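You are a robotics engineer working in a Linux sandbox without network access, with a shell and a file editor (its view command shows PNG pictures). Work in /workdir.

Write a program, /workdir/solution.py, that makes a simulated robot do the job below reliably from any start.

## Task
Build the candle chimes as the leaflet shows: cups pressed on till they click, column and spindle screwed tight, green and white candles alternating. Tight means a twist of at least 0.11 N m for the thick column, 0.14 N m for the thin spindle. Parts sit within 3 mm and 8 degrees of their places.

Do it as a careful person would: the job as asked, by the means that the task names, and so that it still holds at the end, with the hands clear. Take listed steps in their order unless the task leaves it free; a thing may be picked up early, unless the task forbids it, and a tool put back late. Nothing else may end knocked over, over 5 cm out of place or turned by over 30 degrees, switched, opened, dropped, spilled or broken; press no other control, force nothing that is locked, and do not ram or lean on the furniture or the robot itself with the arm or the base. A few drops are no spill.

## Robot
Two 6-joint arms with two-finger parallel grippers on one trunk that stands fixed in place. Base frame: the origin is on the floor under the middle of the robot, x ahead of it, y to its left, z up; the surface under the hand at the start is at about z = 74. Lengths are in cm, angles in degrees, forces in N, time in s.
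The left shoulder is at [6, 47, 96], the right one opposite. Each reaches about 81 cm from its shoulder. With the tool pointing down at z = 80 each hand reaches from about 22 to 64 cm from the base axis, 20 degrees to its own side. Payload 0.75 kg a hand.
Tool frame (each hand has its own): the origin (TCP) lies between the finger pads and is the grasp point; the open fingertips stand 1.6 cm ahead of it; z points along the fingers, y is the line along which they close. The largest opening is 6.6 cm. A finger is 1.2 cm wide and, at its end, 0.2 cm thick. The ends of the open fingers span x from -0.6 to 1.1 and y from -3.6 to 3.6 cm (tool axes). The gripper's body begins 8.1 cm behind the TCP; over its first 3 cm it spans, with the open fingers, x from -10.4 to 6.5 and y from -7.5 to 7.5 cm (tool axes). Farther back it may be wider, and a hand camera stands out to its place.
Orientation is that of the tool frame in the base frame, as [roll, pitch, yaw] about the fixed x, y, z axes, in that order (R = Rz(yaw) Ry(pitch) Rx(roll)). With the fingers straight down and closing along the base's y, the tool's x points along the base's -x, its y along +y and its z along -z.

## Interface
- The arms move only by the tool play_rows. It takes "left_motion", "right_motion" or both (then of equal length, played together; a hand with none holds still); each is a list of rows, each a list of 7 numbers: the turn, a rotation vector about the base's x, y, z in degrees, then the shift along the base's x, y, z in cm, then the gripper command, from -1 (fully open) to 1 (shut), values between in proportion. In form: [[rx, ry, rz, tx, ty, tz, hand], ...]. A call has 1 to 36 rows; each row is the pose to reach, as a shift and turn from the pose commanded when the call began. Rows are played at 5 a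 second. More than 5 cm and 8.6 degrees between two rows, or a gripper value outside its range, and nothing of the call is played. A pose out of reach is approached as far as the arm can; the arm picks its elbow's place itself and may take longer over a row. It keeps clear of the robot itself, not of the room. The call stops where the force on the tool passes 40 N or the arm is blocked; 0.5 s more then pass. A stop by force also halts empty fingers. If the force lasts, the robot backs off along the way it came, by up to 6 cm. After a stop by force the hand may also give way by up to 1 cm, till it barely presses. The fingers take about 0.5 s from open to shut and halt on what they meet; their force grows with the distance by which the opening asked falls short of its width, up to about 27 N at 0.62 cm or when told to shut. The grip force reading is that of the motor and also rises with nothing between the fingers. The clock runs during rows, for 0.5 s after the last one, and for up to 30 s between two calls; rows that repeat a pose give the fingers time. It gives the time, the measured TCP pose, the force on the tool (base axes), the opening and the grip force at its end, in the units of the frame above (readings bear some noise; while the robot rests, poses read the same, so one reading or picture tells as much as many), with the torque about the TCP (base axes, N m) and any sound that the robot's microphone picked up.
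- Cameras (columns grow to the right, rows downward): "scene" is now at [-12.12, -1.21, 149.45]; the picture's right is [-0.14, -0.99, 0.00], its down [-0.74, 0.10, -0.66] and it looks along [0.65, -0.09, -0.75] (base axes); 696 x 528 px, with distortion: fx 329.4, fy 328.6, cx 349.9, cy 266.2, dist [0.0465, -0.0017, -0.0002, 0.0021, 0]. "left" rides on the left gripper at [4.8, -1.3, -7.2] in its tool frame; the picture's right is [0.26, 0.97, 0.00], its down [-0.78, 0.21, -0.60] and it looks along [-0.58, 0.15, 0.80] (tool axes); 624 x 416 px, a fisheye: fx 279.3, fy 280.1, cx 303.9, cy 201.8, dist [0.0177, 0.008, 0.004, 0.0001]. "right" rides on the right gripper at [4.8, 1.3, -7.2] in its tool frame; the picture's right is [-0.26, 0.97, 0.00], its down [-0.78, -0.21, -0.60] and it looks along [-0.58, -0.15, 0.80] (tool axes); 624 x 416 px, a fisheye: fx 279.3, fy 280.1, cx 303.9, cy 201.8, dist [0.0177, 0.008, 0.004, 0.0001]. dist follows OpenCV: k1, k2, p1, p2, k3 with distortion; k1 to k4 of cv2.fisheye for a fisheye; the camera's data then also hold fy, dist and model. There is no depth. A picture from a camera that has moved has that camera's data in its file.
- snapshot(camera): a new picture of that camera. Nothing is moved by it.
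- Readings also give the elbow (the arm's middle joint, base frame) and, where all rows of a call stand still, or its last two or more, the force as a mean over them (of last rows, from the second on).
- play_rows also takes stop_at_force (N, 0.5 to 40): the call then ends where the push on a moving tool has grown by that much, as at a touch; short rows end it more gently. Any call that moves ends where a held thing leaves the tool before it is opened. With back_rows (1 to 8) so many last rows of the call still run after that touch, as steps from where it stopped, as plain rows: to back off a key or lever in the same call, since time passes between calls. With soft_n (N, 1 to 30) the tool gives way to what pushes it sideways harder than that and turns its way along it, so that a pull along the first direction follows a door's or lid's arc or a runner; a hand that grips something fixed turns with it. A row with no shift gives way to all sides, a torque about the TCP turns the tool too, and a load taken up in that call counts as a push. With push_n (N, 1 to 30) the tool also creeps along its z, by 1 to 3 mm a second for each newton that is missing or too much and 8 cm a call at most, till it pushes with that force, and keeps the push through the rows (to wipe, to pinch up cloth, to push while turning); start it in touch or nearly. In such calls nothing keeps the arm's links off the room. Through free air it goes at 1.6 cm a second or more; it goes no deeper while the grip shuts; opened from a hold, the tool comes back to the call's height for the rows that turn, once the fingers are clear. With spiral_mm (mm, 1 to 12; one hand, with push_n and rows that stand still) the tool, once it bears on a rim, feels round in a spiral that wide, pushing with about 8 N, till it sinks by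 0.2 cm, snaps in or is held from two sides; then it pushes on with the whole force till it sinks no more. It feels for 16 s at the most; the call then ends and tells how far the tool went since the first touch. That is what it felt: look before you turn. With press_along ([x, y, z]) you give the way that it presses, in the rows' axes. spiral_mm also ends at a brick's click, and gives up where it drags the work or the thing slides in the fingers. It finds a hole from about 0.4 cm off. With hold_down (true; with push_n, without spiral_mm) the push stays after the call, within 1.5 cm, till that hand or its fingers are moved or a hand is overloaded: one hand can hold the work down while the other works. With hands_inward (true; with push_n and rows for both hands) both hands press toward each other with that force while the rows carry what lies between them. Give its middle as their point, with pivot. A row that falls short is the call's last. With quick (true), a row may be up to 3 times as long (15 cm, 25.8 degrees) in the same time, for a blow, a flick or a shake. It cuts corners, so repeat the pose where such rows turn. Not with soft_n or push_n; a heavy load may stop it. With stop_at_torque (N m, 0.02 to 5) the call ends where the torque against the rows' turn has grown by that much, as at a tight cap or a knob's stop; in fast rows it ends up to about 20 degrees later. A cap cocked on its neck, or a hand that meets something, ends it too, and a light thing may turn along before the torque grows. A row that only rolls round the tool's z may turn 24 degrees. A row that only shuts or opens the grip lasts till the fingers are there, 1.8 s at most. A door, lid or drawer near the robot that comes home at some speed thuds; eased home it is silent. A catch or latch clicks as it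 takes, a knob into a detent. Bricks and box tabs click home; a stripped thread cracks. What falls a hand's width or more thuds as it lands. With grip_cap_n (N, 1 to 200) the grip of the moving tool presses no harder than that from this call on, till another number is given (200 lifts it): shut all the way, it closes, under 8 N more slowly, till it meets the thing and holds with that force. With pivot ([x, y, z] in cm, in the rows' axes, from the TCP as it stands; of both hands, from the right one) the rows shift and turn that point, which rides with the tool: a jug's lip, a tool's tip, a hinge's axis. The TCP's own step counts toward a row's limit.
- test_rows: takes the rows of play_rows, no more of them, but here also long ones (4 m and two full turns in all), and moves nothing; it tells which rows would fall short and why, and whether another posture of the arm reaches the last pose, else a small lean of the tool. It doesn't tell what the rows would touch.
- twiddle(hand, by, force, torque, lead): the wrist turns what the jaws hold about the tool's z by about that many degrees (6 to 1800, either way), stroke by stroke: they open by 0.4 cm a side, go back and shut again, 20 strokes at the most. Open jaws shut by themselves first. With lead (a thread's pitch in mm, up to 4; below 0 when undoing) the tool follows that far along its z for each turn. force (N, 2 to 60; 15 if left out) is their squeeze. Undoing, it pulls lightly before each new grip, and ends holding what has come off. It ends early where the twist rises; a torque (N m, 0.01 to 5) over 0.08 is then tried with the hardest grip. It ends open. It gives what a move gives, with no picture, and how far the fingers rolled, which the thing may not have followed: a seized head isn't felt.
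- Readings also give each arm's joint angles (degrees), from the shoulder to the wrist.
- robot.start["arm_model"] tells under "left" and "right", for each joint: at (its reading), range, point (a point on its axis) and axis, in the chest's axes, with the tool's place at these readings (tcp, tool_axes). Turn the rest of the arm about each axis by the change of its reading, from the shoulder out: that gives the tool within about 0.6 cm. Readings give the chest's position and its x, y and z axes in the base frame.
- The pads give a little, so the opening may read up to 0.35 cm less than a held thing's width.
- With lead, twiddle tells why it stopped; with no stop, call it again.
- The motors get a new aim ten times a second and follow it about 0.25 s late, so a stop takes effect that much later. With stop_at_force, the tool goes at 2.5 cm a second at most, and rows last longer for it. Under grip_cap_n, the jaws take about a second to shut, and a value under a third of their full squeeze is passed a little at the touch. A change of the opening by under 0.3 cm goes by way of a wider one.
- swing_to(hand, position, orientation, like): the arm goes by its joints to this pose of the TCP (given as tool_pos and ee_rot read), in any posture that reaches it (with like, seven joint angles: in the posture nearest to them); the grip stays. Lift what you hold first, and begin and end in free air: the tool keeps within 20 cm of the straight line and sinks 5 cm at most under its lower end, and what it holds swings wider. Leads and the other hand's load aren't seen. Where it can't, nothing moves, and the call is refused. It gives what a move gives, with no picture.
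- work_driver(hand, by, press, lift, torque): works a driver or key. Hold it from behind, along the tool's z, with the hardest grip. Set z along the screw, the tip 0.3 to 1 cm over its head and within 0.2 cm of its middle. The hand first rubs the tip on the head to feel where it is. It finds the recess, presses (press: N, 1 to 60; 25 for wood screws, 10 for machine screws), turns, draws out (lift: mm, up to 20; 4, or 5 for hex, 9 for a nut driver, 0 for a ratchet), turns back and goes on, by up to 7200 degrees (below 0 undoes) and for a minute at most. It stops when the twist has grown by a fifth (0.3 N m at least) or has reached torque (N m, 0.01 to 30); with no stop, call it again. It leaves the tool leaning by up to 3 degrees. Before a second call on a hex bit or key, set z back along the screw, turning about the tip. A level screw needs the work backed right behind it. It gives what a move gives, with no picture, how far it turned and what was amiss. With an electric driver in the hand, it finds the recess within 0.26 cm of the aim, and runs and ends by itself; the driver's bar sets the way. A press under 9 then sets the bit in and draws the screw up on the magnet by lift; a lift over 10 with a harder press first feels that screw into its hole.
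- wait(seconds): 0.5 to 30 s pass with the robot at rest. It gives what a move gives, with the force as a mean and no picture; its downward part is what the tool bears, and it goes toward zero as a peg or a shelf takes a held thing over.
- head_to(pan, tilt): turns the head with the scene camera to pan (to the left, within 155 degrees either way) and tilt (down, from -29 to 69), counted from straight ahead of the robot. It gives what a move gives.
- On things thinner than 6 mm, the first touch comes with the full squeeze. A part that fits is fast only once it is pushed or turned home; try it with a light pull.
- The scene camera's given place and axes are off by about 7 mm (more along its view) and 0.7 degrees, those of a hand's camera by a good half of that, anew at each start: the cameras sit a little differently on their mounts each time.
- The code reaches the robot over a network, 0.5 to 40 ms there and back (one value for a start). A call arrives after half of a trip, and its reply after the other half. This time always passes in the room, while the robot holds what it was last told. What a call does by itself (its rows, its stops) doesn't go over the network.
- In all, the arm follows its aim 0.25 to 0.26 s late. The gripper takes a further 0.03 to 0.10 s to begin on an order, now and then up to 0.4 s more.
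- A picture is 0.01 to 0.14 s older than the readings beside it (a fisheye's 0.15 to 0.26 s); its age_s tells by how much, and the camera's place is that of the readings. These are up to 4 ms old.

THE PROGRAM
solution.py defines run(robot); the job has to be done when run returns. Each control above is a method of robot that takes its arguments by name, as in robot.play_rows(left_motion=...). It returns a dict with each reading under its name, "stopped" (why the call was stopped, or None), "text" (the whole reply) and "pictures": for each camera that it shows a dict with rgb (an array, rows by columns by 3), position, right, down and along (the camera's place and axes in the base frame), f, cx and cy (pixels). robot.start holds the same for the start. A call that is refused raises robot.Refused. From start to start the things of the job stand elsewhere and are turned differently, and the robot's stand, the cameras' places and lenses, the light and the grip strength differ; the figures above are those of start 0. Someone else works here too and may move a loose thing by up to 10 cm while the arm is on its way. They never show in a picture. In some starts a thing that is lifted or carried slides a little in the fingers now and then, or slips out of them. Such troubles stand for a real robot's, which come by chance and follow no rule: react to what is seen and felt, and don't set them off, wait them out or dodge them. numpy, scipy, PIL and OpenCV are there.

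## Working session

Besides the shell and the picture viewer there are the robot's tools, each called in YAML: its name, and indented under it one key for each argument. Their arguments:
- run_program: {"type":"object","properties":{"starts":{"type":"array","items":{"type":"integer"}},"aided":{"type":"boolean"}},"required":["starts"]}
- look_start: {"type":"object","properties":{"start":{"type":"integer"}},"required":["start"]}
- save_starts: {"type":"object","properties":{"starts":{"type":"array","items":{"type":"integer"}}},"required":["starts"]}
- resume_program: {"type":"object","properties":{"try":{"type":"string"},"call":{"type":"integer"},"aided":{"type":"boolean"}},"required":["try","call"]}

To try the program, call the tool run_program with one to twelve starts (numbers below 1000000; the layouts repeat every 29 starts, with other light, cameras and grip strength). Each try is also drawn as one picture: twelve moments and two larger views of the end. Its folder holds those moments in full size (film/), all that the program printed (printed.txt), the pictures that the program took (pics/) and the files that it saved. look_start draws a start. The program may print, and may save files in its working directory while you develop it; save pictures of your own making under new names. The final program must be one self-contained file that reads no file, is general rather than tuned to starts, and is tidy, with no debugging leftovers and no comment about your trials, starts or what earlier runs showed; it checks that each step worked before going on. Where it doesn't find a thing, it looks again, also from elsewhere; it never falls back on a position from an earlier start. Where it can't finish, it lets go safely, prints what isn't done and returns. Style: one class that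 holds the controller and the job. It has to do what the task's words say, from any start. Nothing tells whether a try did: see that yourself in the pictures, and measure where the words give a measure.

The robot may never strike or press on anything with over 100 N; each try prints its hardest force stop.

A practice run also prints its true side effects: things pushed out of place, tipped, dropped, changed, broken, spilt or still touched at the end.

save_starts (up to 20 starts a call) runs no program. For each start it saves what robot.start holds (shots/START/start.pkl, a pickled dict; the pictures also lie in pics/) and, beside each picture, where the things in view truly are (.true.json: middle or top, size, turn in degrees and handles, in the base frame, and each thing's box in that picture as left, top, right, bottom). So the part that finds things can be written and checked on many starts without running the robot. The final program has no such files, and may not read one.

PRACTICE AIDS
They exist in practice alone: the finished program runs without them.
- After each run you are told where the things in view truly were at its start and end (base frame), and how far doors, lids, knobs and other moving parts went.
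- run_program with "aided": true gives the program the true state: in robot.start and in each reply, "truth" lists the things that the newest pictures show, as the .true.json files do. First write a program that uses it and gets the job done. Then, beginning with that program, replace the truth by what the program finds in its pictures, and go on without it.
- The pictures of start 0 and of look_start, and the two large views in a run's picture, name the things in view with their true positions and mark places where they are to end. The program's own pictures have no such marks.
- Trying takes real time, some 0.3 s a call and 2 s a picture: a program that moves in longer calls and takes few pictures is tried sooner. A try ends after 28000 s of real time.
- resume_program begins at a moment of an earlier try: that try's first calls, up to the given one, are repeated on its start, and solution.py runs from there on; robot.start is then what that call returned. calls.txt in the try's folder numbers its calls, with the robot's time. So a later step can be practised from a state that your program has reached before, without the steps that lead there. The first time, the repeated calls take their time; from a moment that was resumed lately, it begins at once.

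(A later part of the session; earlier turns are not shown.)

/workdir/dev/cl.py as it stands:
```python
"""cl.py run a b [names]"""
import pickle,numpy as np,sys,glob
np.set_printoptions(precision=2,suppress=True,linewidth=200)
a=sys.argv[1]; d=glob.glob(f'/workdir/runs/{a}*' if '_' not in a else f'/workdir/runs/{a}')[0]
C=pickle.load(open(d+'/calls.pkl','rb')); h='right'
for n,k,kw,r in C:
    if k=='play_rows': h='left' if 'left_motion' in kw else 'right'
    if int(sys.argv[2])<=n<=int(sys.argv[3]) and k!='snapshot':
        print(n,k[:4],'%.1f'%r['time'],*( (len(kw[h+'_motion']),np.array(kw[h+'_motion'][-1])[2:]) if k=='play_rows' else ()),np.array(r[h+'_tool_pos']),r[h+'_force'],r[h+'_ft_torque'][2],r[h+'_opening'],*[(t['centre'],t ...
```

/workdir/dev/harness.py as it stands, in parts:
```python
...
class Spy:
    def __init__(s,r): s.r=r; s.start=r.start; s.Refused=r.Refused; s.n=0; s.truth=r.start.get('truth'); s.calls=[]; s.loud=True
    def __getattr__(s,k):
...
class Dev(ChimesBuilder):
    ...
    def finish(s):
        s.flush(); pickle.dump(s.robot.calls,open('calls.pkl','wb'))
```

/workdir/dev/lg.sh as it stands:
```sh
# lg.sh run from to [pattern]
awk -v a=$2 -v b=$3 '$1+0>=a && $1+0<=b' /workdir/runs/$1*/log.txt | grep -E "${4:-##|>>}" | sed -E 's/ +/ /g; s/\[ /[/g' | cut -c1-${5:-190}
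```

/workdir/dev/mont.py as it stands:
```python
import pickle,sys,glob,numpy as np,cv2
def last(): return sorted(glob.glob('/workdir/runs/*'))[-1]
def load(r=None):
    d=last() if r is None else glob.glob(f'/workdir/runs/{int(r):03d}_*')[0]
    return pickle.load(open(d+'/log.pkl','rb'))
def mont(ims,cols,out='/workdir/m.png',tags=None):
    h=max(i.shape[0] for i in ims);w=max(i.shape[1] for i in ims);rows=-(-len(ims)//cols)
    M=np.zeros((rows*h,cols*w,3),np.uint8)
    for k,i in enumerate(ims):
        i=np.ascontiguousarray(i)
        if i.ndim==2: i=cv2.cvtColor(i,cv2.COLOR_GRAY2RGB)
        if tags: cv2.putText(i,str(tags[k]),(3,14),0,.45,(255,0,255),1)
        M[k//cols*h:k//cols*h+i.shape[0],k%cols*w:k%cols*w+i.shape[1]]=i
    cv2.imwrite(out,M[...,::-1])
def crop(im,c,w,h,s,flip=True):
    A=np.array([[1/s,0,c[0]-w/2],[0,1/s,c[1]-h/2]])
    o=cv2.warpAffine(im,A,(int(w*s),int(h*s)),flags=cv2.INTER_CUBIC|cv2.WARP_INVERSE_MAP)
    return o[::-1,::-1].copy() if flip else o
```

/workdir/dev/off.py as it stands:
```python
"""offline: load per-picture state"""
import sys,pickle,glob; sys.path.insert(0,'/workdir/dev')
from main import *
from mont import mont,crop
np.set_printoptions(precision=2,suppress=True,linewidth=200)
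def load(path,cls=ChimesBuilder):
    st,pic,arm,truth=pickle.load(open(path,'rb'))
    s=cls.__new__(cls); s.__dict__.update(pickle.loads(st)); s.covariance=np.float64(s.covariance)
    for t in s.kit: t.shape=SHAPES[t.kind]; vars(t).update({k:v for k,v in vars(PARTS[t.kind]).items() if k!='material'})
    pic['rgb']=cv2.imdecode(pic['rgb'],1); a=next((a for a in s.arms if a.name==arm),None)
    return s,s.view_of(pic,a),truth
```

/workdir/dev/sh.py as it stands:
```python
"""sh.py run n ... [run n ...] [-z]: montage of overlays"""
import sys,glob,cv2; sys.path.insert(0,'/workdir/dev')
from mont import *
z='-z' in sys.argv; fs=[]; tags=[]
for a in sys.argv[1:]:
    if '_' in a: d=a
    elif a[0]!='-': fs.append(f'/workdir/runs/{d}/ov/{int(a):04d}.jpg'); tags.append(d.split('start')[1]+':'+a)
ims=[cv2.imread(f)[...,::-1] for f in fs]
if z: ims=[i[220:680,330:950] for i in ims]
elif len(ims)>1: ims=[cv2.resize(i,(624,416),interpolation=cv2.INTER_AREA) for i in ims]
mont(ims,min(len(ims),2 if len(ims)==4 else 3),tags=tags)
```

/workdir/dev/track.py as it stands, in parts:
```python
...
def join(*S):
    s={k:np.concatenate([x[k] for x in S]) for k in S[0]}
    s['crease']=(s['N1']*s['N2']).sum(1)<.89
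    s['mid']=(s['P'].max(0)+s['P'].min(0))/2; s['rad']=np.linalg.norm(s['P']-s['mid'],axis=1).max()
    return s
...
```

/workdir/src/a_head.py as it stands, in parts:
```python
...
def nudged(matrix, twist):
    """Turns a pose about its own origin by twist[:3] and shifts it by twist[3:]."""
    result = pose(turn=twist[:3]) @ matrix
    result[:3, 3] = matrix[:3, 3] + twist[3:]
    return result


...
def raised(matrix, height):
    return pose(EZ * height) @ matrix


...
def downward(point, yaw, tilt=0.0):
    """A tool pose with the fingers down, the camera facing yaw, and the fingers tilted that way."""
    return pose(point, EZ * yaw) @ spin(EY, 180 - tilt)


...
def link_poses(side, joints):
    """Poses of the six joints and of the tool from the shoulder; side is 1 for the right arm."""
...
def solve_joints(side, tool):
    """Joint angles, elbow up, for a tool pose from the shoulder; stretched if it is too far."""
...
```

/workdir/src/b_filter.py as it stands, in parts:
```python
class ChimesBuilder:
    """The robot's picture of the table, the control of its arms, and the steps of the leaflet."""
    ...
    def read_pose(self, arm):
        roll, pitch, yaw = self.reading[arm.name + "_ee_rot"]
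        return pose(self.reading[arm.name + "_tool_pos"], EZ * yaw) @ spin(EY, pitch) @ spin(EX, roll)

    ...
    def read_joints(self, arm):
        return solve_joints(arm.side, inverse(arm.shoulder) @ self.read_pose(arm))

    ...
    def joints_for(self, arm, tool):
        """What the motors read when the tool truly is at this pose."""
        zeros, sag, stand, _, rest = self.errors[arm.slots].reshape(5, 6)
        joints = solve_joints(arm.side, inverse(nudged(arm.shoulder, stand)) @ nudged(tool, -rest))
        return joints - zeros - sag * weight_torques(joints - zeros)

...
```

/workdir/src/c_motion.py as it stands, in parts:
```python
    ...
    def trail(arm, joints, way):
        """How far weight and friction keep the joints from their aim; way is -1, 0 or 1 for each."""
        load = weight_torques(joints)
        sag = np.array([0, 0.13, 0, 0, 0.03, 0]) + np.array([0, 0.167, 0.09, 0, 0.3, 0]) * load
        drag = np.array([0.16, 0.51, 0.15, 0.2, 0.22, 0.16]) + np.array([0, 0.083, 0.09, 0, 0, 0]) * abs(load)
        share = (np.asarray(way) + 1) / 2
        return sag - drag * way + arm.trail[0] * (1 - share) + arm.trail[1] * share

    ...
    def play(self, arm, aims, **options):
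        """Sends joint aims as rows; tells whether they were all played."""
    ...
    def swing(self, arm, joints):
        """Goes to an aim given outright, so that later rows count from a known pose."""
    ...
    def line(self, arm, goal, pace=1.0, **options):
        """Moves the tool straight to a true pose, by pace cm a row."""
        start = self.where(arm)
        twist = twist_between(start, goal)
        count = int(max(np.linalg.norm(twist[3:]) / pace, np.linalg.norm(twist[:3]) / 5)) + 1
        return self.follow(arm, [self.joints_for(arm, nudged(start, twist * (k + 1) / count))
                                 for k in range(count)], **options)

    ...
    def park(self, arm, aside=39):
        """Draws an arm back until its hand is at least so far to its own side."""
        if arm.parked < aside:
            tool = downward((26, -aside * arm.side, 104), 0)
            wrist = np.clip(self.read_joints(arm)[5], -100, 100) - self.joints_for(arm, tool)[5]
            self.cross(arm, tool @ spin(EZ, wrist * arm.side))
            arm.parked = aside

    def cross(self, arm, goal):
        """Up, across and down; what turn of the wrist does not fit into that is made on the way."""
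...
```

```bash
cd /workdir; python3 dev/cl.py 032_start32 222 238 column | cut -c1-170; sh dev/lg.sh 032_start32 88 91 'cup 4'; sh dev/lg.sh 032_start38 467 518 'candle 1 |>>' 200| sed 's/candle 1 est//; s/fit //' ; python3 dev/sh.py 032_start32 91 230 240 032_start38 479 514 518
```

```text
223 play 391.1 2 [-0.67  0.05  0.02  0.04  1.  ] [32.98  0.88 80.04] [2.5, -5.8, 0.3] 0.01 2.11 ([33.3, 1.7, 79.2], -50.0, 0) 
224 play 393.6 7 [-162.35    0.      0.     -0.      1.  ] [33.    0.79 80.08] [2.1, -2.3, 0.3] -0.05 2.11 ([33.2, 1.7, 79.2], -163.0, 0) 
225 play 394.3 1 [0. 0. 0. 0. 1.] [33.    0.8  80.08] [1.5, -2.7, 1.0] -0.11 2.11 ([33.2, 1.7, 79.2], -163.0, 0) 
226 play 395.2 2 [ 0.2   0.    0.01 -0.   -0.12] [33.02  0.81 80.09] [-0.3, 1.1, -0.8] 0.05 3.71 ([33.2, 1.7, 79.2], -163.0, 0) 
227 swin 395.9 [33.04  0.83 80.13] [-0.5, 3.1, -1.8] 0.01 3.71 ([33.2, 1.7, 79.2], -163.0, 0) 
228 play 397.6 6 [138.67   0.     0.     0.    -0.12] [33.15  0.66 80.21] [5.5, -10.3, -0.3] 0.03 3.71 ([33.2, 1.7, 79.2], -163.0, 0) 
230 play 398.9 3 [-0.61  0.14  0.05  0.84 -0.12] [33.15  0.88 80.12] [8.5, -15.2, -4.8] -0.01 3.71 ([33.2, 1.7, 79.2], -163.0, 0) 
231 play 400.0 3 [-0.24 -0.28  0.05 -0.43 -0.12] [33.    0.87 80.08] [2.1, -5.1, -3.9] 0.02 3.71 ([33.2, 1.7, 79.2], -163.0, 0) 
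232 play 401.1 3 [ 0.25  0.09  0.1  -0.25 -0.12] [32.97  0.98 79.98] [6.2, -11.8, -1.5] 0.04 3.71 ([33.2, 1.7, 79.2], -163.0, 0) 
233 play 402.1 2 [-0.2   0.   -0.01 -0.3   1.  ] [32.92  0.97 79.98] [2.7, -4.7, 0.1] 0.05 2.11 ([33.2, 1.7, 79.2], -163.0, 0) 
234 play 405.7 7 [-161.94    0.      0.      0.      1.  ] [33.02  0.78 80.18] [-0.9, -1.9, 0.3] 0.17 2.07 ([33.2, 1.7, 79.2], -163.0, 0) 
235 play 408.4 7 [-161.94    0.      0.      0.      1.  ] [33.14  0.69 80.15] [2.1, -5.8, 0.1] 0.27 1.56 ([32.5, 2.4, 79.2], -168.0, 0) 
236 play 409.1 1 [ 1.67  0.17 -0.29  0.18  1.  ] [33.1   0.71 80.14] [-1.6, 1.0, 0.0] -0.08 1.52 ([32.5, 2.4, 79.2], -168.0, 0) 
237 play 410.0 2 [-0.7  -0.04  0.02 -0.01  0.04] [33.12  0.73 80.14] [-1.8, 5.1, -1.8] -0.04 3.12 ([32.5, 2.4, 79.2], -168.0, 0) 
238 play 412.0 7 [161.81   0.     0.     0.     0.04] [32.96  1.05 80.09] [-1.9, 4.6, 3.6] -0.34 3.16 ([33.0, -0.8, 79.2], -164.0, 0) 
91 fit BAD sc 0.34 sur 1.9 vis 0.80 d 11 [-0.07 0.22 0. -0.04 -0.02 0.14] cup 4 est [30.1 -2.99 76.08] yaw 7.7 lean 0.2 | true [30.3, -2.7, 76.2] -104.0 0
91 fit BAD sc 0.34 sur 1.9 vis 0.74 d 12 [-4.55 4.02 0.07 0.13 -0.14 -0.75] cup 4 est [30.1 -2.99 76.08] yaw 7.7 lean 0.2 | true [30.3, -2.7, 76.2] -104.0 0
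91 ## SAY Trying again: cup 4 is not where it was.
467 ## take left candle 1 tilt -15 w 1.08 [14.52 44.37 71.73 9.6 52.43 139.68] t=753
469 ok sc 0.68 sur 0.4 vis 0.80 d 19 [-0.24 0. -0.01 0.05 0.08 0. ]  [60.84 29.53 77.59] yaw 58.4 lean 0.2 | true [60.2, 30.0, 77.6] -121.0 0
471 ok sc 0.64 sur 0.3 vis 0.80 d 15 [0.05 -0.31 0.02 0. 0.01 0.02]  [60.81 29.51 77.59] yaw 58.4 lean 0.3 | true [60.2, 30.0, 77.6] -121.0 0
475 ok sc 0.61 sur 0.1 vis 0.69 d 14 [0.44 -0.11 0.1 -0. 0.01 -0.01]  [60.87 29.58 80.96] yaw 58.3 lean 1.0 | true [60.3, 30.1, 81.0] -121.0 1
475 ## lower candle 1 on cup 1 t=767
477 ok sc 0.58 sur 0.0 vis 0.69 d 14 [0.18 -0.01 0.01 0. 0.01 -0.01]  [44.91 8.65 82.73] yaw 23.5 lean 0.5 | true [44.4, 9.0, 82.7] -156.0 0
479 ok sc 0.54 sur 0.1 vis 0.69 d 14 [-0.01 0.11 -0.03 -0.01 -0. 0. ]  [44.9 8.64 81.19] yaw 23.4 lean 0.5 | true [44.4, 9.0, 81.1] -156.0 0
486 ok sc 0.45 sur 2.5 vis 0.71 d 14 [-0.74 -0.46 0.08 0.05 -0.1 0.05]  [45.27 7.96 80.7 ] yaw 23.3 lean 2.8 | true [44.7, 8.6, 80.7] -156.0 4
488 ok sc 0.43 sur 0.1 vis 0.71 d 14 [-0.15 -0.11 0.02 0.02 -0.02 0.03]  [45.45 8.01 81.76] yaw 23.3 lean 3.0 | true [44.9, 8.6, 81.8] -156.0 4
490 ok sc 0.43 sur 0.6 vis 0.72 d 14 [-0.32 -0.03 -0.01 0. -0.04 0.02]  [44.99 8.56 81.31] yaw 23.4 lean 0.6 | true [44.4, 9.2, 81.3] -156.0 7
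494 ok sc 0.36 sur 1.1 vis 0.72 d 14 [-0.3 0.22 -0.07 0.01 -0.07 0.08]  [45.01 7.77 80.59] yaw 23.5 lean 1.9 | true [44.4, 8.8, 80.6] -154.0 14
496 ok sc 0.40 sur 0.9 vis 0.74 d 14 [-0.79 0.15 -0.07 -0.01 -0.1 0.1 ]  [45.09 7.71 81.76] yaw 22.9 lean 2.4 | true [44.4, 8.8, 81.7] -155.0 14
500 ok sc 0.43 sur 1.5 vis 0.75 d 14 [-0.38 0.55 -0.13 -0.04 -0.04 0.02]  [44.97 8.51 81.42] yaw 22.9 lean 0.2 | true [44.3, 9.6, 81.3] -155.0 17
505 BAD sc 0.22 sur 0.1 vis 0.61 d 14 [0. 0.09 -0.02 0. 0. 0.04]  [45. 8.67 79.32] yaw 23.2 lean 0.2 | true [44.3, 9.9, 79.3] -155.0 21
505 ok sc 0.36 sur 4.1 vis 0.55 d 13 [-14.85 -5.05 0.49 0. -0.49 0.29]  [44.73 8.98 79.5 ] yaw 23.6 lean 15.7 | true [44.3, 9.9, 79.3] -155.0 21
507 BAD sc 0.12 sur 0.0 vis 0.52 d 14 [-0.06 0.07 0.01 -0. 0.01 -0.01]  [45.16 8.74 78.98] yaw 23.2 lean 0.2 | true [44.8, 9.7, 78.9] -158.0 36
507 ok sc 0.63 sur 6.3 vis 0.33 d 13 [7.71 4.04 -0.2 0.1 -1.59 -0.34]  [45.48 6.73 78.61] yaw 23.0 lean 8.5 | true [44.8, 9.7, 78.9] -158.0 36
509 ok sc 0.35 sur 5.6 vis 0.76 d 13 [3.08 -0.59 -0.13 0.05 -0.36 0.38]  [45.62 6.17 82.11] yaw 22.6 lean 11.0 | true [44.9, 9.7, 82.1] -158.0 36
511 BAD sc 0.27 sur 2.8 vis 1.00 d 13 [0.98 -0.39 0.05 -0.02 0.08 -0.09]  [44.95 8.48 81.36] yaw 23.4 lean 0.2 | true [44.2, 11.9, 80.7] -156.0 25
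511 ok sc 0.68 sur 0.8 vis 1.00 d 13 [1.15 7.03 -1.08 -0.07 0.11 0.09]  [45.26 8.53 81.42] yaw 22.5 lean 7.3 | true [44.2, 11.9, 80.7] -156.0 25
514 ok sc 0.50 sur 1.8 vis 1.00 d 13 [-0.97 0.95 -0.3 -0.05 -0.04 0.12]  [44.84 8.66 79.09] yaw 23.2 lean 1.0 | true [43.8, 12.0, 78.2] -154.0 24
518 ok sc 0.83 sur 0.1 vis 1.00 d 18 [0.08 0.17 -0.01 0.01 -0. 0.05]  [44.82 8.59 79.21] yaw 83.3 lean 0.2 | true [41.5, 12.0, 75.4] -17.0 90
518 ## left [-0. -0. 0.04]  [44.82 8.59 79.21] yaw 83.4 lean 0.2 | true [41.5, 12.0, 75.4] -17.0 90 t=819[ WARN:0@0.026] global loadsave.cpp:275 findDecoder imread_('/workdir/runs/032_start32/ov/0230.jpg'): can't open/read file: check file path/integrity
Traceback (most recent call last):
  File "/workdir/dev/sh.py", line 8, in <module>
    ims=[cv2.imread(f)[...,::-1] for f in fs]
         ~~~~~~~~~~~~~^^^^^^^^^^
TypeError: 'NoneType' object is not subscriptable
```

```bash
cd /workdir; python3 dev/sh.py 032_start32 91 229 240 032_start38 479 486 494 505 514 518;  python3 dev/cl.py 032_start38 476 487 green | cut -c1-140
```

```text
476 play 772.1 22 [-35.35 -16.3  -20.71  -1.19   1.  ] [44.41  9.83 85.75] [2.8, -0.9, 4.2] -0.09 1.04 ([44.4, 9.0, 82.7], -156.0, 0) ([36.2
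478 play 773.9 4 [ 0.11  0.09  0.08 -1.39  1.  ] [44.38  9.82 84.19] [3.1, -1.9, 4.1] -0.12 1.04 ([44.4, 9.0, 81.1], -156.0, 0) ([36.2, 2.4,
480 play 775.6 3 [-0.   -0.06 -0.03 -0.31  1.  ] [44.3   9.92 83.87] [2.0, -2.1, 5.0] -0.06 1.04 ([44.3, 9.1, 80.8], -156.0, 0) ([36.2, 2.4,
481 play 776.7 3 [-0.21  0.19 -0.27  0.53  1.  ] [44.31  9.68 84.07] [-11.5, 10.3, 0.7] 0.05 1.04 ([44.3, 8.8, 81.0], -156.0, 0) ([36.2, 2.4
482 play 777.9 3 [0.36 0.08 0.23 0.65 1.  ] [44.4   9.79 83.98] [6.3, -4.6, 0.5] -0.08 1.04 ([44.4, 9.0, 80.9], -156.0, 0) ([36.2, 2.4, 79.2
483 play 779.0 3 [-0.29 -0.21 -0.05  0.35  1.  ] [44.17  9.86 83.9 ] [5.6, -6.0, -3.2] 0.0 1.04 ([44.2, 9.0, 80.8], -156.0, 0) ([36.2, 2.4, 
484 play 780.1 3 [ 0.33  0.6  -0.35  0.11  1.  ] [44.62  9.66 84.31] [-2.9, 2.1, -1.6] -0.07 1.04 ([44.7, 8.8, 81.3], -156.0, 1) ([36.2, 2.4
485 play 782.9 11 [-0.23 -0.68  0.41 -3.53  1.  ] [44.69  9.27 83.67] [1.6, -1.6, 17.1] -0.1 1.04 ([44.7, 8.6, 80.7], -156.0, 4) ([36.2, 2.4
487 play 784.7 4 [-0.09  1.01 -0.81  5.23  1.  ] [44.85  9.32 84.71] [-0.8, 0.0, -7.1] 0.05 1.04 ([44.9, 8.6, 81.7], -156.0, 4) ([36.2, 2.4,
```

View /workdir/m.png

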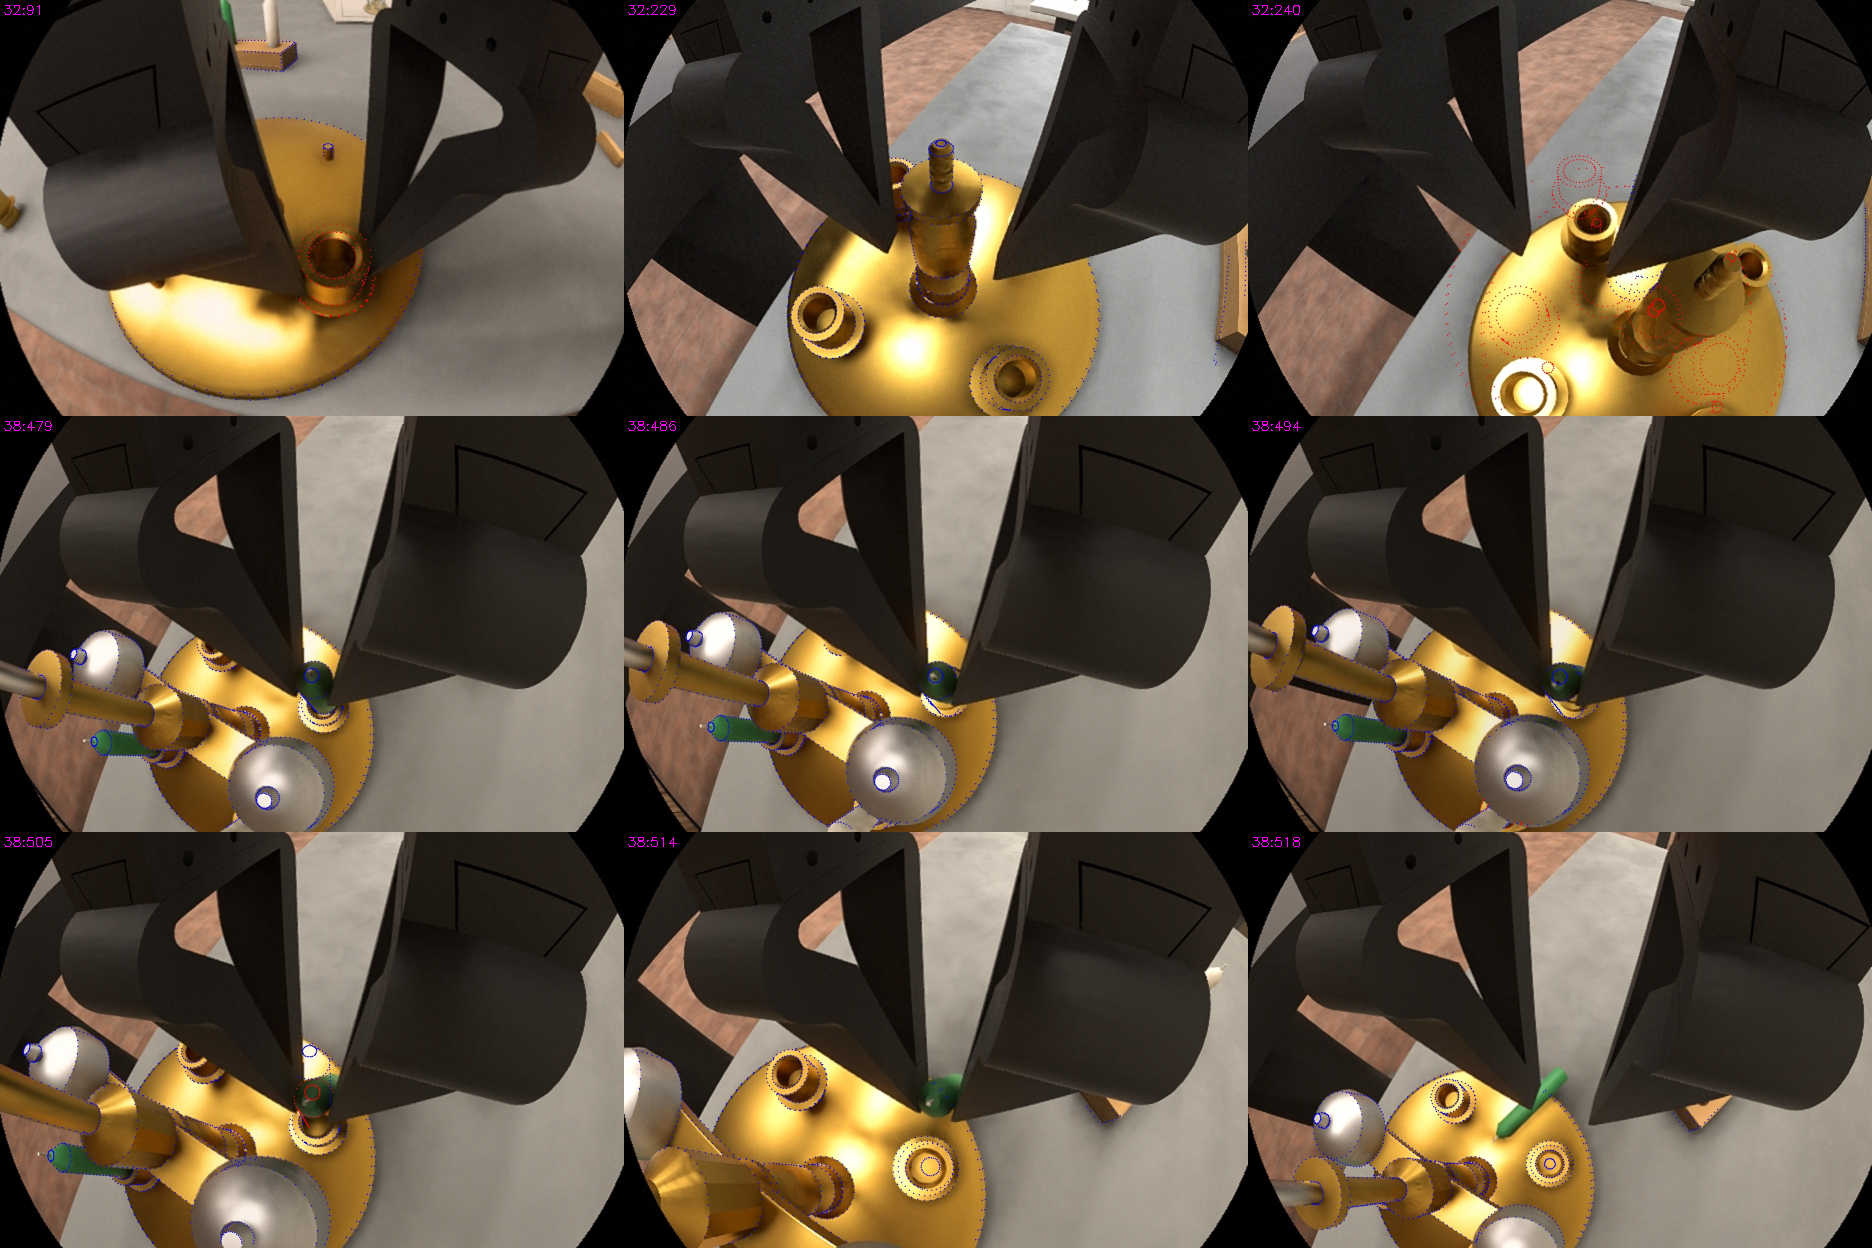

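```bash
cd /workdir/dev; cat > jd.py <<'E'
"""joint-space data from calls"""
from off import *
def joints(d):
    C=pickle.load(open(d+'/calls.pkl','rb')); s,_,_=load(sorted(glob.glob(d+'/ov/*.pkl'))[0]); cmd={}; out=[]; last={}
    for n,k,kw,r in C:
        if k=='snapshot': continue
        h=kw.get('hand') or ('left' if 'left_motion' in kw else 'right'); a=s.arms[h=='right']; s.reading=r; q=s.read_joints(a)
        if k=='swing_to': cmd[h]=link_poses(a.side,np.delete(kw['like'],2))[-1]
        elif cmd.get(h) is not None:
            T=[nudged(cmd[h],np.array(m[:6])) for m in kw[h+'_motion']]; A=np.array([solve_joints(a.side,t) for t in [cmd[h]]+T]); cmd[h]=T[-1]
            if r['stopped']: cmd[h]=None
            else: out.append(SimpleNamespace(n=n,arm=h,side=a.side,q0=last[h],q=q,aims=A,F=r[h+'_force'],J=r[h+'_joint angles'],w=r[h+'_opening'],t=r['time']))
        last[h]=q
    return out
if __name__=='__main__':
    Z=SimpleNamespace(trail=np.zeros((2,6))); tr=lambda q,w:ChimesBuilder.trail(Z,q,w)
    for m in joints('/workdir/runs/'+sys.argv[1]):
        if int(sys.argv[2])<=m.n<=int(sys.argv[3]): print(m.n,len(m.aims)-1,'dq',m.q-m.q0,'aim-q+sag',m.aims[-1]-m.q+tr(m.q,0),'daim',m.aims[-1]-m.aims[0])
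    print(tr(m.q,0)-tr(m.q,1))
E
python3 jd.py 032_start38 476 504
```

```text
476 22 dq [ 25.92  -5.92   7.17   3.12   0.76 -10.34] aim-q+sag [ 0.16  1.19  0.45  0.24 -0.37 -0.33] daim [ 26.15  -3.49   8.33   3.19  -0.22 -10.8 ]
478 4 dq [ 0.02  1.3   0.91  0.33 -2.15 -0.64] aim-q+sag [-0.1   1.08  0.35  0.57 -0.15 -0.5 ] daim [-0.23  1.18  0.82  0.67 -1.93 -0.8 ]
480 3 dq [-0.02  0.04  0.6   0.08 -0.64 -0.08] aim-q+sag [-0.03  1.27 -0.03  0.61  0.09 -0.51] daim [ 0.05  0.24  0.22  0.12 -0.41 -0.09]
481 3 dq [ 0.01  0.19 -0.72  0.52  0.64 -0.59] aim-q+sag [ 0.01  1.08 -0.38  0.09  0.24  0.09] daim [ 0.05 -0.   -1.06 -0.    0.8   0.  ]
482 3 dq [ 0.02  0.03  0.09 -0.55 -0.2   0.51] aim-q+sag [-0.01 -0.25  0.6  -0.03 -0.36  0.07] daim [-0.01 -1.3   1.07 -0.67 -0.8   0.5 ]
483 3 dq [-0.03 -0.04  0.22  0.38  0.34 -0.19] aim-q+sag [-0.03 -0.6   0.38  0.25 -0.06 -0.23] daim [-0.04 -0.38  0.    0.67  0.64 -0.49]
484 3 dq [ 0.02 -0.01 -0.8  -0.54 -0.1   0.47] aim-q+sag [ 0.02 -0.06  0.11  0.26 -0.59 -0.21] daim [ 0.06  0.53 -1.07 -0.54 -0.64  0.5 ]
485 11 dq [-0.04  0.39  0.97  1.5  -2.62 -1.54] aim-q+sag [ 0.04  2.46  1.02 -0.26 -0.46  0.11] daim [-0.01  2.9   1.87  0.99 -2.5  -1.23]
487 4 dq [ 0.02 -0.8  -0.78 -0.84  1.45  0.62] aim-q+sag [-0.02 -1.23 -0.28  0.23  0.22 -0.04] daim [-0.05 -4.5  -2.08 -0.36  2.14  0.47]
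489 3 dq [ 0.18  0.81 -1.05 -1.34  2.9   1.53] aim-q+sag [ 0.05  0.97 -0.3   0.2   0.32 -0.2 ] daim [ 0.25  3.01 -1.06 -1.36  3.01  1.37]
491 3 dq [-0.03  0.36  0.39  0.49 -0.5  -0.33] aim-q+sag [ 0.    0.93  0.38  0.18  0.01 -0.18] daim [-0.08  0.32  1.06  0.47 -0.81 -0.31]
492 3 dq [-0.01  0.06 -0.41 -0.23  0.63  0.08] aim-q+sag [ 0.08 -1.4  -0.2  -0.13  0.11  0.14] daim [ 0.07 -2.27 -0.99 -0.54  0.74  0.4 ]
493 10 dq [ 0.34  0.28  0.68  0.9  -2.86 -0.36] aim-q+sag [-0.22  2.32  0.94 -0.1  -0.28 -0.57] daim [ 0.04  3.99  1.82  0.94 -3.25 -1.07]
495 4 dq [-0.1  -0.68 -1.07 -0.16  1.97 -0.18] aim-q+sag [ 0.09 -1.47  0.02 -0.32 -0.18  0.67] daim [ 0.21 -4.47 -2.   -0.39  2.07  1.06]
497 3 dq [ 0.03  0.09  0.56 -2.21  1.46  1.64] aim-q+sag [ 0.25  1.11  0.17 -0.05  0.06  0.13] daim [ 0.19  2.68  0.71 -1.94  1.7   1.1 ]
498 3 dq [ 0.14  0.06 -0.66  0.27  0.01  0.17] aim-q+sag [ 0.12  0.59 -0.15  0.21 -0.6  -0.12] daim [ 0.01 -0.46 -0.98  0.54 -0.65 -0.07]
499 3 dq [-0.03 -0.    0.1  -0.33 -0.12 -0.26] aim-q+sag [-0.12 -0.24  0.75  0.05 -0.48 -0.18] daim [-0.27 -0.84  1.   -0.49 -0.01 -0.33]
501 3 dq [ 0.14  0.08  1.16 -0.59 -1.15  0.39] aim-q+sag [ 0.25  1.09  0.02 -0.   -0.1   0.38] daim [ 0.51  1.41  0.43 -0.65 -0.77  0.95]
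502 3 dq [ 0.12  0.04 -0.99  0.24  0.66  0.5 ] aim-q+sag [ 0.14  0.3   0.02  0.24 -0.19 -0.05] daim [ 0.   -0.75 -0.98  0.49  0.57  0.07]
503 3 dq [-0.02  0.01  0.73 -0.05 -0.72 -0.68] aim-q+sag [-0.07 -0.32  0.18 -0.13  0.    0.15] daim [-0.22 -0.61  0.88 -0.43 -0.52 -0.48]
504 9 dq [-0.21  1.5   0.48  0.31 -1.88 -0.36] aim-q+sag [ 0.19  1.28  0.52  0.32 -0.64 -0.04] daim [ 0.05  3.09  0.82  0.76 -2.52 -0.56]
[0.16 1.21 0.49 0.2  0.22 0.16]
```

```bash
cd /workdir/dev; python3 -c "import matplotlib; print(matplotlib.__version__)"; cat > plot.py <<'E'
import numpy as np,cv2
COL=[(200,0,0),(0,150,0),(0,0,220),(200,120,0),(0,160,160),(160,0,160),(90,90,90),(0,0,0)]
def panel(series,xl,yl,title='',size=(520,420),grid=(.5,.5),line=False):
    im=np.full((size[1],size[0],3),255,np.uint8); f=lambda x,y:(int((x-xl[0])/(xl[1]-xl[0])*size[0]),int((yl[1]-y)/(yl[1]-yl[0])*size[1]))
    for x in np.arange(np.ceil(xl[0]/grid[0])*grid[0],xl[1],grid[0]): cv2.line(im,f(x,yl[0]),f(x,yl[1]),(120,)*3 if abs(x)<1e-9 else (225,)*3); cv2.putText(im,'%g'%round(x,3),(f(x,0)[0],size[1]-4),0,.35,(0,0,0))
    for y in np.arange(np.ceil(yl[0]/grid[1])*grid[1],yl[1],grid[1]): cv2.line(im,f(xl[0],y),f(xl[1],y),(120,)*3 if abs(y)<1e-9 else (225,)*3); cv2.putText(im,'%g'%round(y,3),(2,f(0,y)[1]),0,.35,(0,0,0))
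    for k,(X,Y) in enumerate(series):
        P=[f(x,y) for x,y in zip(X,Y)]
        for p in P: cv2.circle(im,p,2,COL[k%8],-1)
        if line: cv2.polylines(im,[np.int32(P)],False,COL[k%8])
    cv2.putText(im,title,(40,18),0,.55,(0,0,0)); cv2.rectangle(im,(0,0),(size[0]-1,size[1]-1),(0,0,0)); return im
E
cat > t15.py <<'E'
from jd import *; from plot import *
Z=SimpleNamespace(trail=np.zeros((2,6))); tr=lambda q,w:ChimesBuilder.trail(Z,q,w)
D=[]
for d in sorted(glob.glob('/workdir/runs/032*')):
    M=[m for m in joints(d) if len(m.aims)==4 and abs(m.q-m.q0).max()<4]
    D.append(np.array([[m.aims[-1]-m.q0+tr(m.q,0),m.aims[-1]-m.q+tr(m.q,0),tr(m.q,0)-tr(m.q,1)] for m in M]).reshape(-1,3,6))
mont([panel([(x[:,0,j],x[:,0,j]-x[:,1,j]) for x in D],(-L,L),(-1.5,1.5),'q%d dq vs initial pull'%(j+1),(620,480)) for j,L in enumerate((1,3,2,1.5,1.5,1.5))],3)
E
python3 t15.py
```

```text
Traceback (most recent call last):
  File "<string>", line 1, in <module>
    import matplotlib; print(matplotlib.__version__)
    ^^^^^^^^^^^^^^^^^
ModuleNotFoundError: No module named 'matplotlib'
```

View /workdir/m.png

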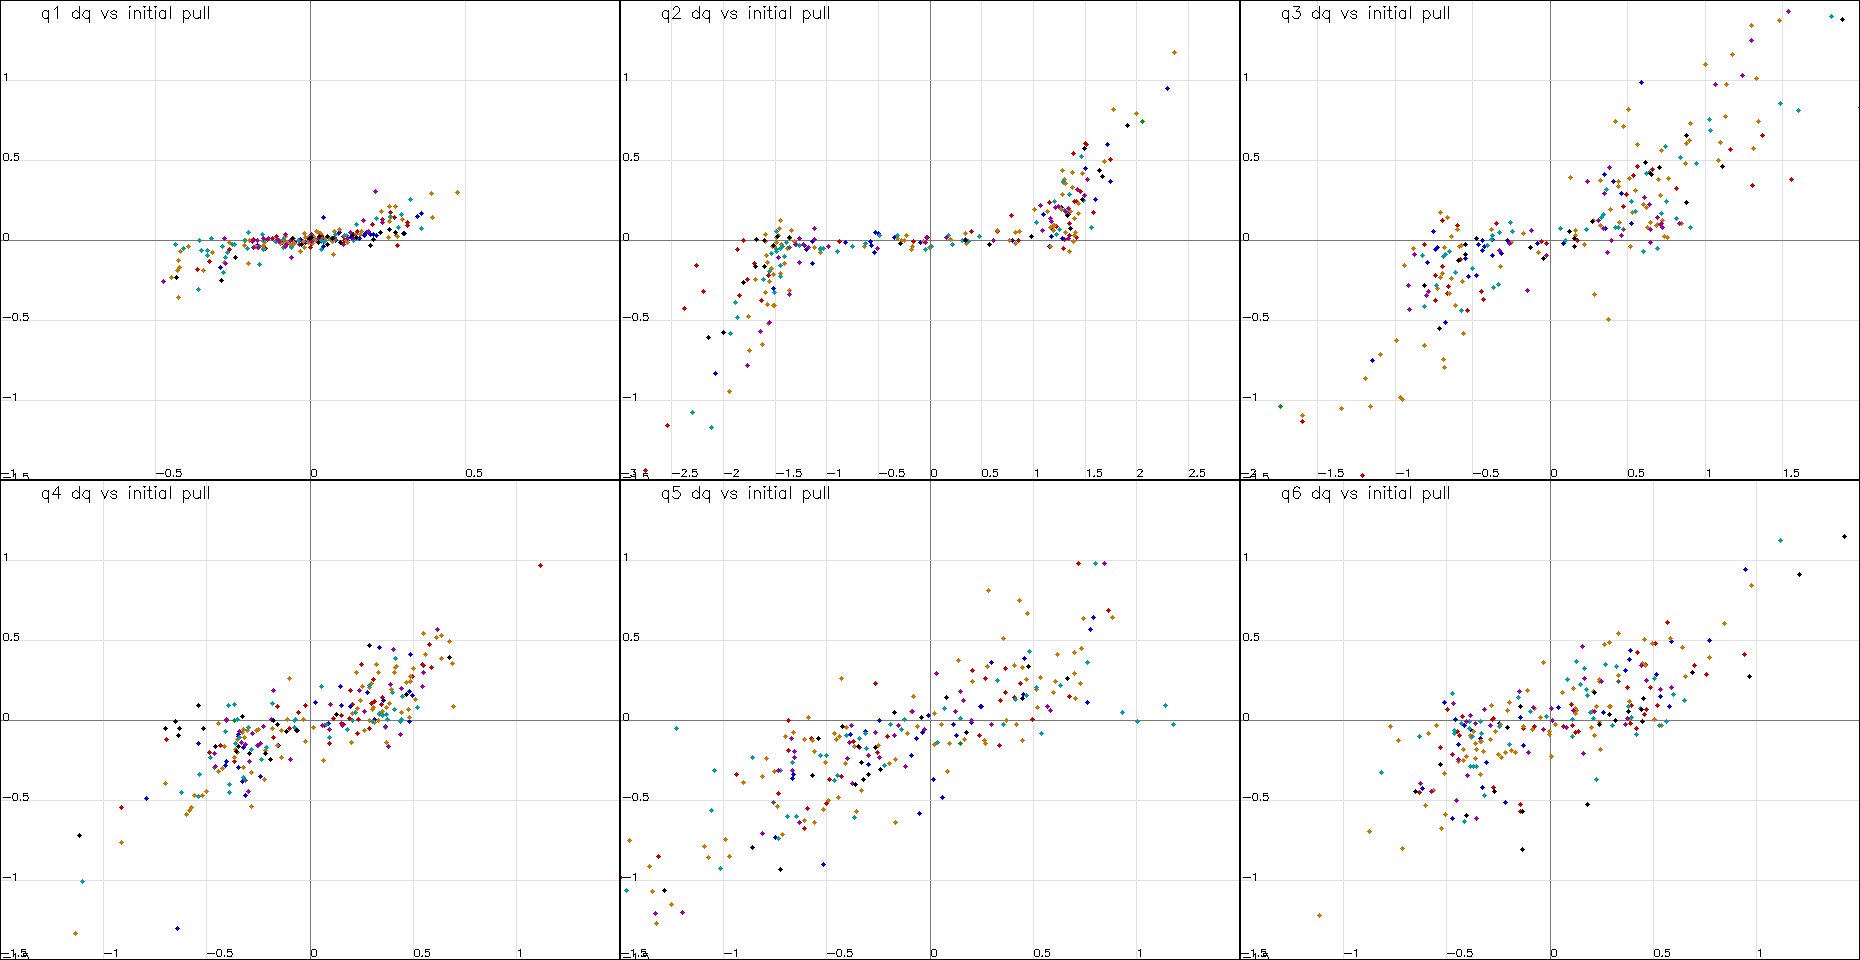

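```bash
cd /workdir; cat > dev/exp.py <<'E'
from harness import *
def go(robot):
    s=Dev(robot); s.robot.loud=True; a=s.arms[0]; s.park(s.arms[1]); G=downward((40,10,95),-40,10); s.cross(a,G); R={}
    def rec(k): R.setdefault(k,[]).append(np.r_[a.aim,s.read_joints(a),s.read_pose(a)[:3,3],s.reading['left_force'],s.reading['time']])
    E=np.eye(6); base=a.aim.copy()
    for i in range(6): s.play(a,[a.aim]*2); rec('still')
    for i in range(8): s.play(a,[a.aim+E[5]*.01]*2); rec('tiny')
    for rep in range(2):
        s.play(a,[base-E[4]*2,base-E[4]*2,base-E[4],base])
        for i in range(14): s.play(a,[a.aim+E[4]*.1]); rec('q5_%d'%rep)
    up=s.joints_for(a,raised(G,2))-s.joints_for(a,G)
    for i in range(7):
        s.play(a,[base+up*k for k in (1,2,2,2,1.2,.9,.6,.4,.2,.1,0,0)]); rec('rep')
    for i in range(6):
        s.play(a,[base+up*k for k in (1,2,2,2,1.2,.9,.6,.4,.2,.1,0,0,0,0,0,0,0,0)]); rec('replong')
    q=s.read_joints(a)
    for i in range(14): s.swing(a,q+E[4]*.1*i); rec('swing')
    for i in range(14): s.swing(a,q+E[4]*1.3+E[3]*.1*i); rec('swing4')
    pickle.dump(R,open('R.pkl','wb')); s.finish()
E
cat > solution.py <<'E'
import os,sys
os.environ['OMP_NUM_THREADS']='1'; os.environ['OPENBLAS_NUM_THREADS']='1'
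sys.path.insert(0,'/workdir/dev')
from exp import go
def run(robot): go(robot)
E
```

```text
(no output)
```

run_program:
  starts: [38]
  aided: true

```text
start 38: the program crashed; ended at 1 s after 1 calls; force stops 0; side effects: none; picture: runs/033_start38/film.png
truly, at the start (base frame, cm): chimes foot middle [46.4, -7.4, 75.1], turned 83.0 degrees; green chime candle middle [60.2, 29.9, 77.6], turned -122.0 degrees; white chime candle middle [57.6, 25.7, 77.6], turned -122.0 degrees; green chime candle middle [54.9, 21.4, 77.6], turned -122.0 degrees; white chime candle middle [52.3, 17.1, 77.6], turned -122.0 degrees; bell bar middle [66.4, -40.6, 74.9], turned 63.0 degrees; bell middle [59.5, -11.4, 75.3], turned 73.0 degrees; bell middle [33.4, -31.1, 75.3], turned 7.0 degrees; fan wheel middle [47.7, -44.7, 75.7], turned -123.0 degrees; clover striker middle [57.2, -20.4, 79.0], turned -99.0 degrees; clover striker middle [56.2, -26.4, 79.0], turned -99.0 degrees; candle cup middle [41.0, 35.4, 75.4], turned -4.0 degrees; candle cup middle [52.0, 6.1, 75.4], turned -31.0 degrees; candle cup middle [33.9, -4.0, 75.4], turned 159.0 degrees; candle cup middle [53.2, 39.5, 75.4], turned 25.0 degrees; thick column middle [42.9, 15.1, 77.8], turned -98.0 degrees
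truly, at the end (base frame, cm): chimes foot middle [46.4, -7.4, 75.1], turned 83.0 degrees; green chime candle middle [60.2, 29.9, 77.6], turned -122.0 degrees; white chime candle middle [57.6, 25.7, 77.6], turned -122.0 degrees; green chime candle middle [54.9, 21.4, 77.6], turned -122.0 degrees; white chime candle middle [52.3, 17.1, 77.6], turned -122.0 degrees; bell bar middle [66.4, -40.6, 74.9], turned 63.0 degrees; bell middle [59.5, -11.4, 75.3], turned 73.0 degrees; bell middle [33.4, -31.1, 75.3], turned 7.0 degrees; fan wheel middle [47.7, -44.7, 75.7], turned -123.0 degrees; clover striker middle [57.2, -20.4, 79.0], turned -99.0 degrees; clover striker middle [56.2, -26.4, 79.0], turned -99.0 degrees; candle cup middle [41.0, 35.4, 75.4], turned -4.0 degrees; candle cup middle [52.0, 6.1, 75.4], turned -31.0 degrees; candle cup middle [33.9, -4.0, 75.4], turned 159.0 degrees; candle cup middle [53.2, 39.5, 75.4], turned 25.0 degrees; thick column middle [42.9, 15.1, 77.8], turned -98.0 degrees
Traceback (most recent call last):
  File "solution.py", line 5, in run
    def run(robot): go(robot)
                    ~~^^^^^^^
  File "/workdir/dev/exp.py", line 3, in go
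    s=Dev(robot); s.robot.loud=True; a=s.arms[0]; s.park(s.arms[1]); G=downward((40,10,95),-40,10); s.cross(a,G); R={}
                                                  ~~~~~~^^^^^^^^^^^
  File "/workdir/dev/main.py", line 934, in park
    self.cross(arm, tool @ spin(EZ, wrist * arm.side))
    ~~~~~~~~~~^^^^^^^^^^^^^^^^^^^^^^^^^^^^^^^^^^^^^^^^
  File "/workdir/dev/main.py", line 948, in cross
    self.swing(arm, self.read_joints(arm))
    ~~~~~~~~~~^^^^^^^^^^^^^^^^^^^^^^^^^^^^
  File "/workdir/dev/main.py", line 875, in swing
    self.reading = self.robot.swing_to(hand=arm.name, position=tool[:3, 3].tolist(),
                   ~~~~~~~~~~~~~~~~~~~^^^^^^^^^^^^^^^^^^^^^^^^^^^^^^^^^^^^^^^^^^^^^^
  File "/workdir/dev/harness.py", line 18, in f
    if r.get('time',0)>getattr(s,'limit',1e9) or os.path.exists('/workdir/STOP'): print('LIMIT'); raise KeyboardInterrupt
       ^^^^^^^^^^^^^^^^^^^^^^^^^^^^^^^^^^^^^^
TypeError: '>' not supported between instances of 'float' and 'function'
```

```bash
cd /workdir; python3 - <<'E'
import pickle,numpy as np
np.set_printoptions(precision=2,suppress=True,linewidth=200)
R=pickle.load(open('runs/033_start38/R.pkl','rb')); b=R['still'][0]
for k,v in R.items():
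    v=np.array(v); print(k,'dt',np.diff(v[:,-1]).mean().round(2))
    for nm,c in zip('q1 q2 q3 q4 q5 q6 x y z'.split(),range(6,15)):
        if np.ptp(v[:,c])>.06: print('  ',nm,' '.join('%d'%x for x in np.round(100*(v[:,c]-b[c]))))
E
```

```text
Traceback (most recent call last):
  File "<stdin>", line 3, in <module>
FileNotFoundError: [Errno 2] No such file or directory: 'runs/033_start38/R.pkl'
```

```bash
cd /workdir; sed -i "s/getattr(s,'limit',1e9)/s.limit/; s/s.calls=\[\]; s.loud=True/s.calls=[]; s.loud=True; s.limit=1e9/" dev/harness.py
```

```text
(no output)
```

run_program:
  starts: [38]
  aided: true

```text
start 38: the program ran to its end; ended at 109 s after 89 calls; force stops 0; side effects: none; picture: runs/034_start38/film.png
truly, at the start (base frame, cm): chimes foot middle [46.4, -7.4, 75.1], turned 83.0 degrees; green chime candle middle [60.2, 29.9, 77.6], turned -122.0 degrees; white chime candle middle [57.6, 25.7, 77.6], turned -122.0 degrees; green chime candle middle [54.9, 21.4, 77.6], turned -122.0 degrees; white chime candle middle [52.3, 17.1, 77.6], turned -122.0 degrees; bell bar middle [66.4, -40.6, 74.9], turned 63.0 degrees; bell middle [59.5, -11.4, 75.3], turned 73.0 degrees; bell middle [33.4, -31.1, 75.3], turned 7.0 degrees; fan wheel middle [47.7, -44.7, 75.7], turned -123.0 degrees; clover striker middle [57.2, -20.4, 79.0], turned -99.0 degrees; clover striker middle [56.2, -26.4, 79.0], turned -99.0 degrees; candle cup middle [41.0, 35.4, 75.4], turned -4.0 degrees; candle cup middle [52.0, 6.1, 75.4], turned -31.0 degrees; candle cup middle [33.9, -4.0, 75.4], turned 159.0 degrees; candle cup middle [53.2, 39.5, 75.4], turned 25.0 degrees; thick column middle [42.9, 15.1, 77.8], turned -98.0 degrees
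truly, at the end (base frame, cm): chimes foot middle [46.4, -7.4, 75.1], turned 83.0 degrees; green chime candle middle [60.2, 29.9, 77.6], turned -122.0 degrees; white chime candle middle [57.6, 25.7, 77.6], turned -122.0 degrees; green chime candle middle [54.9, 21.4, 77.6], turned -122.0 degrees; white chime candle middle [52.3, 17.1, 77.6], turned -122.0 degrees; bell bar middle [66.4, -40.6, 74.9], turned 63.0 degrees; bell middle [59.5, -11.4, 75.3], turned 73.0 degrees; bell middle [33.4, -31.1, 75.3], turned 7.0 degrees; fan wheel middle [47.7, -44.7, 75.7], turned -123.0 degrees; clover striker middle [57.2, -20.4, 79.0], turned -99.0 degrees; clover striker middle [56.2, -26.4, 79.0], turned -99.0 degrees; candle cup middle [41.0, 35.4, 75.4], turned -4.0 degrees; candle cup middle [52.0, 6.1, 75.4], turned -31.0 degrees; candle cup middle [33.9, -4.0, 75.4], turned 159.0 degrees; candle cup middle [53.2, 39.5, 75.4], turned 25.0 degrees; thick column middle [42.9, 15.1, 77.8], turned -98.0 degrees
```

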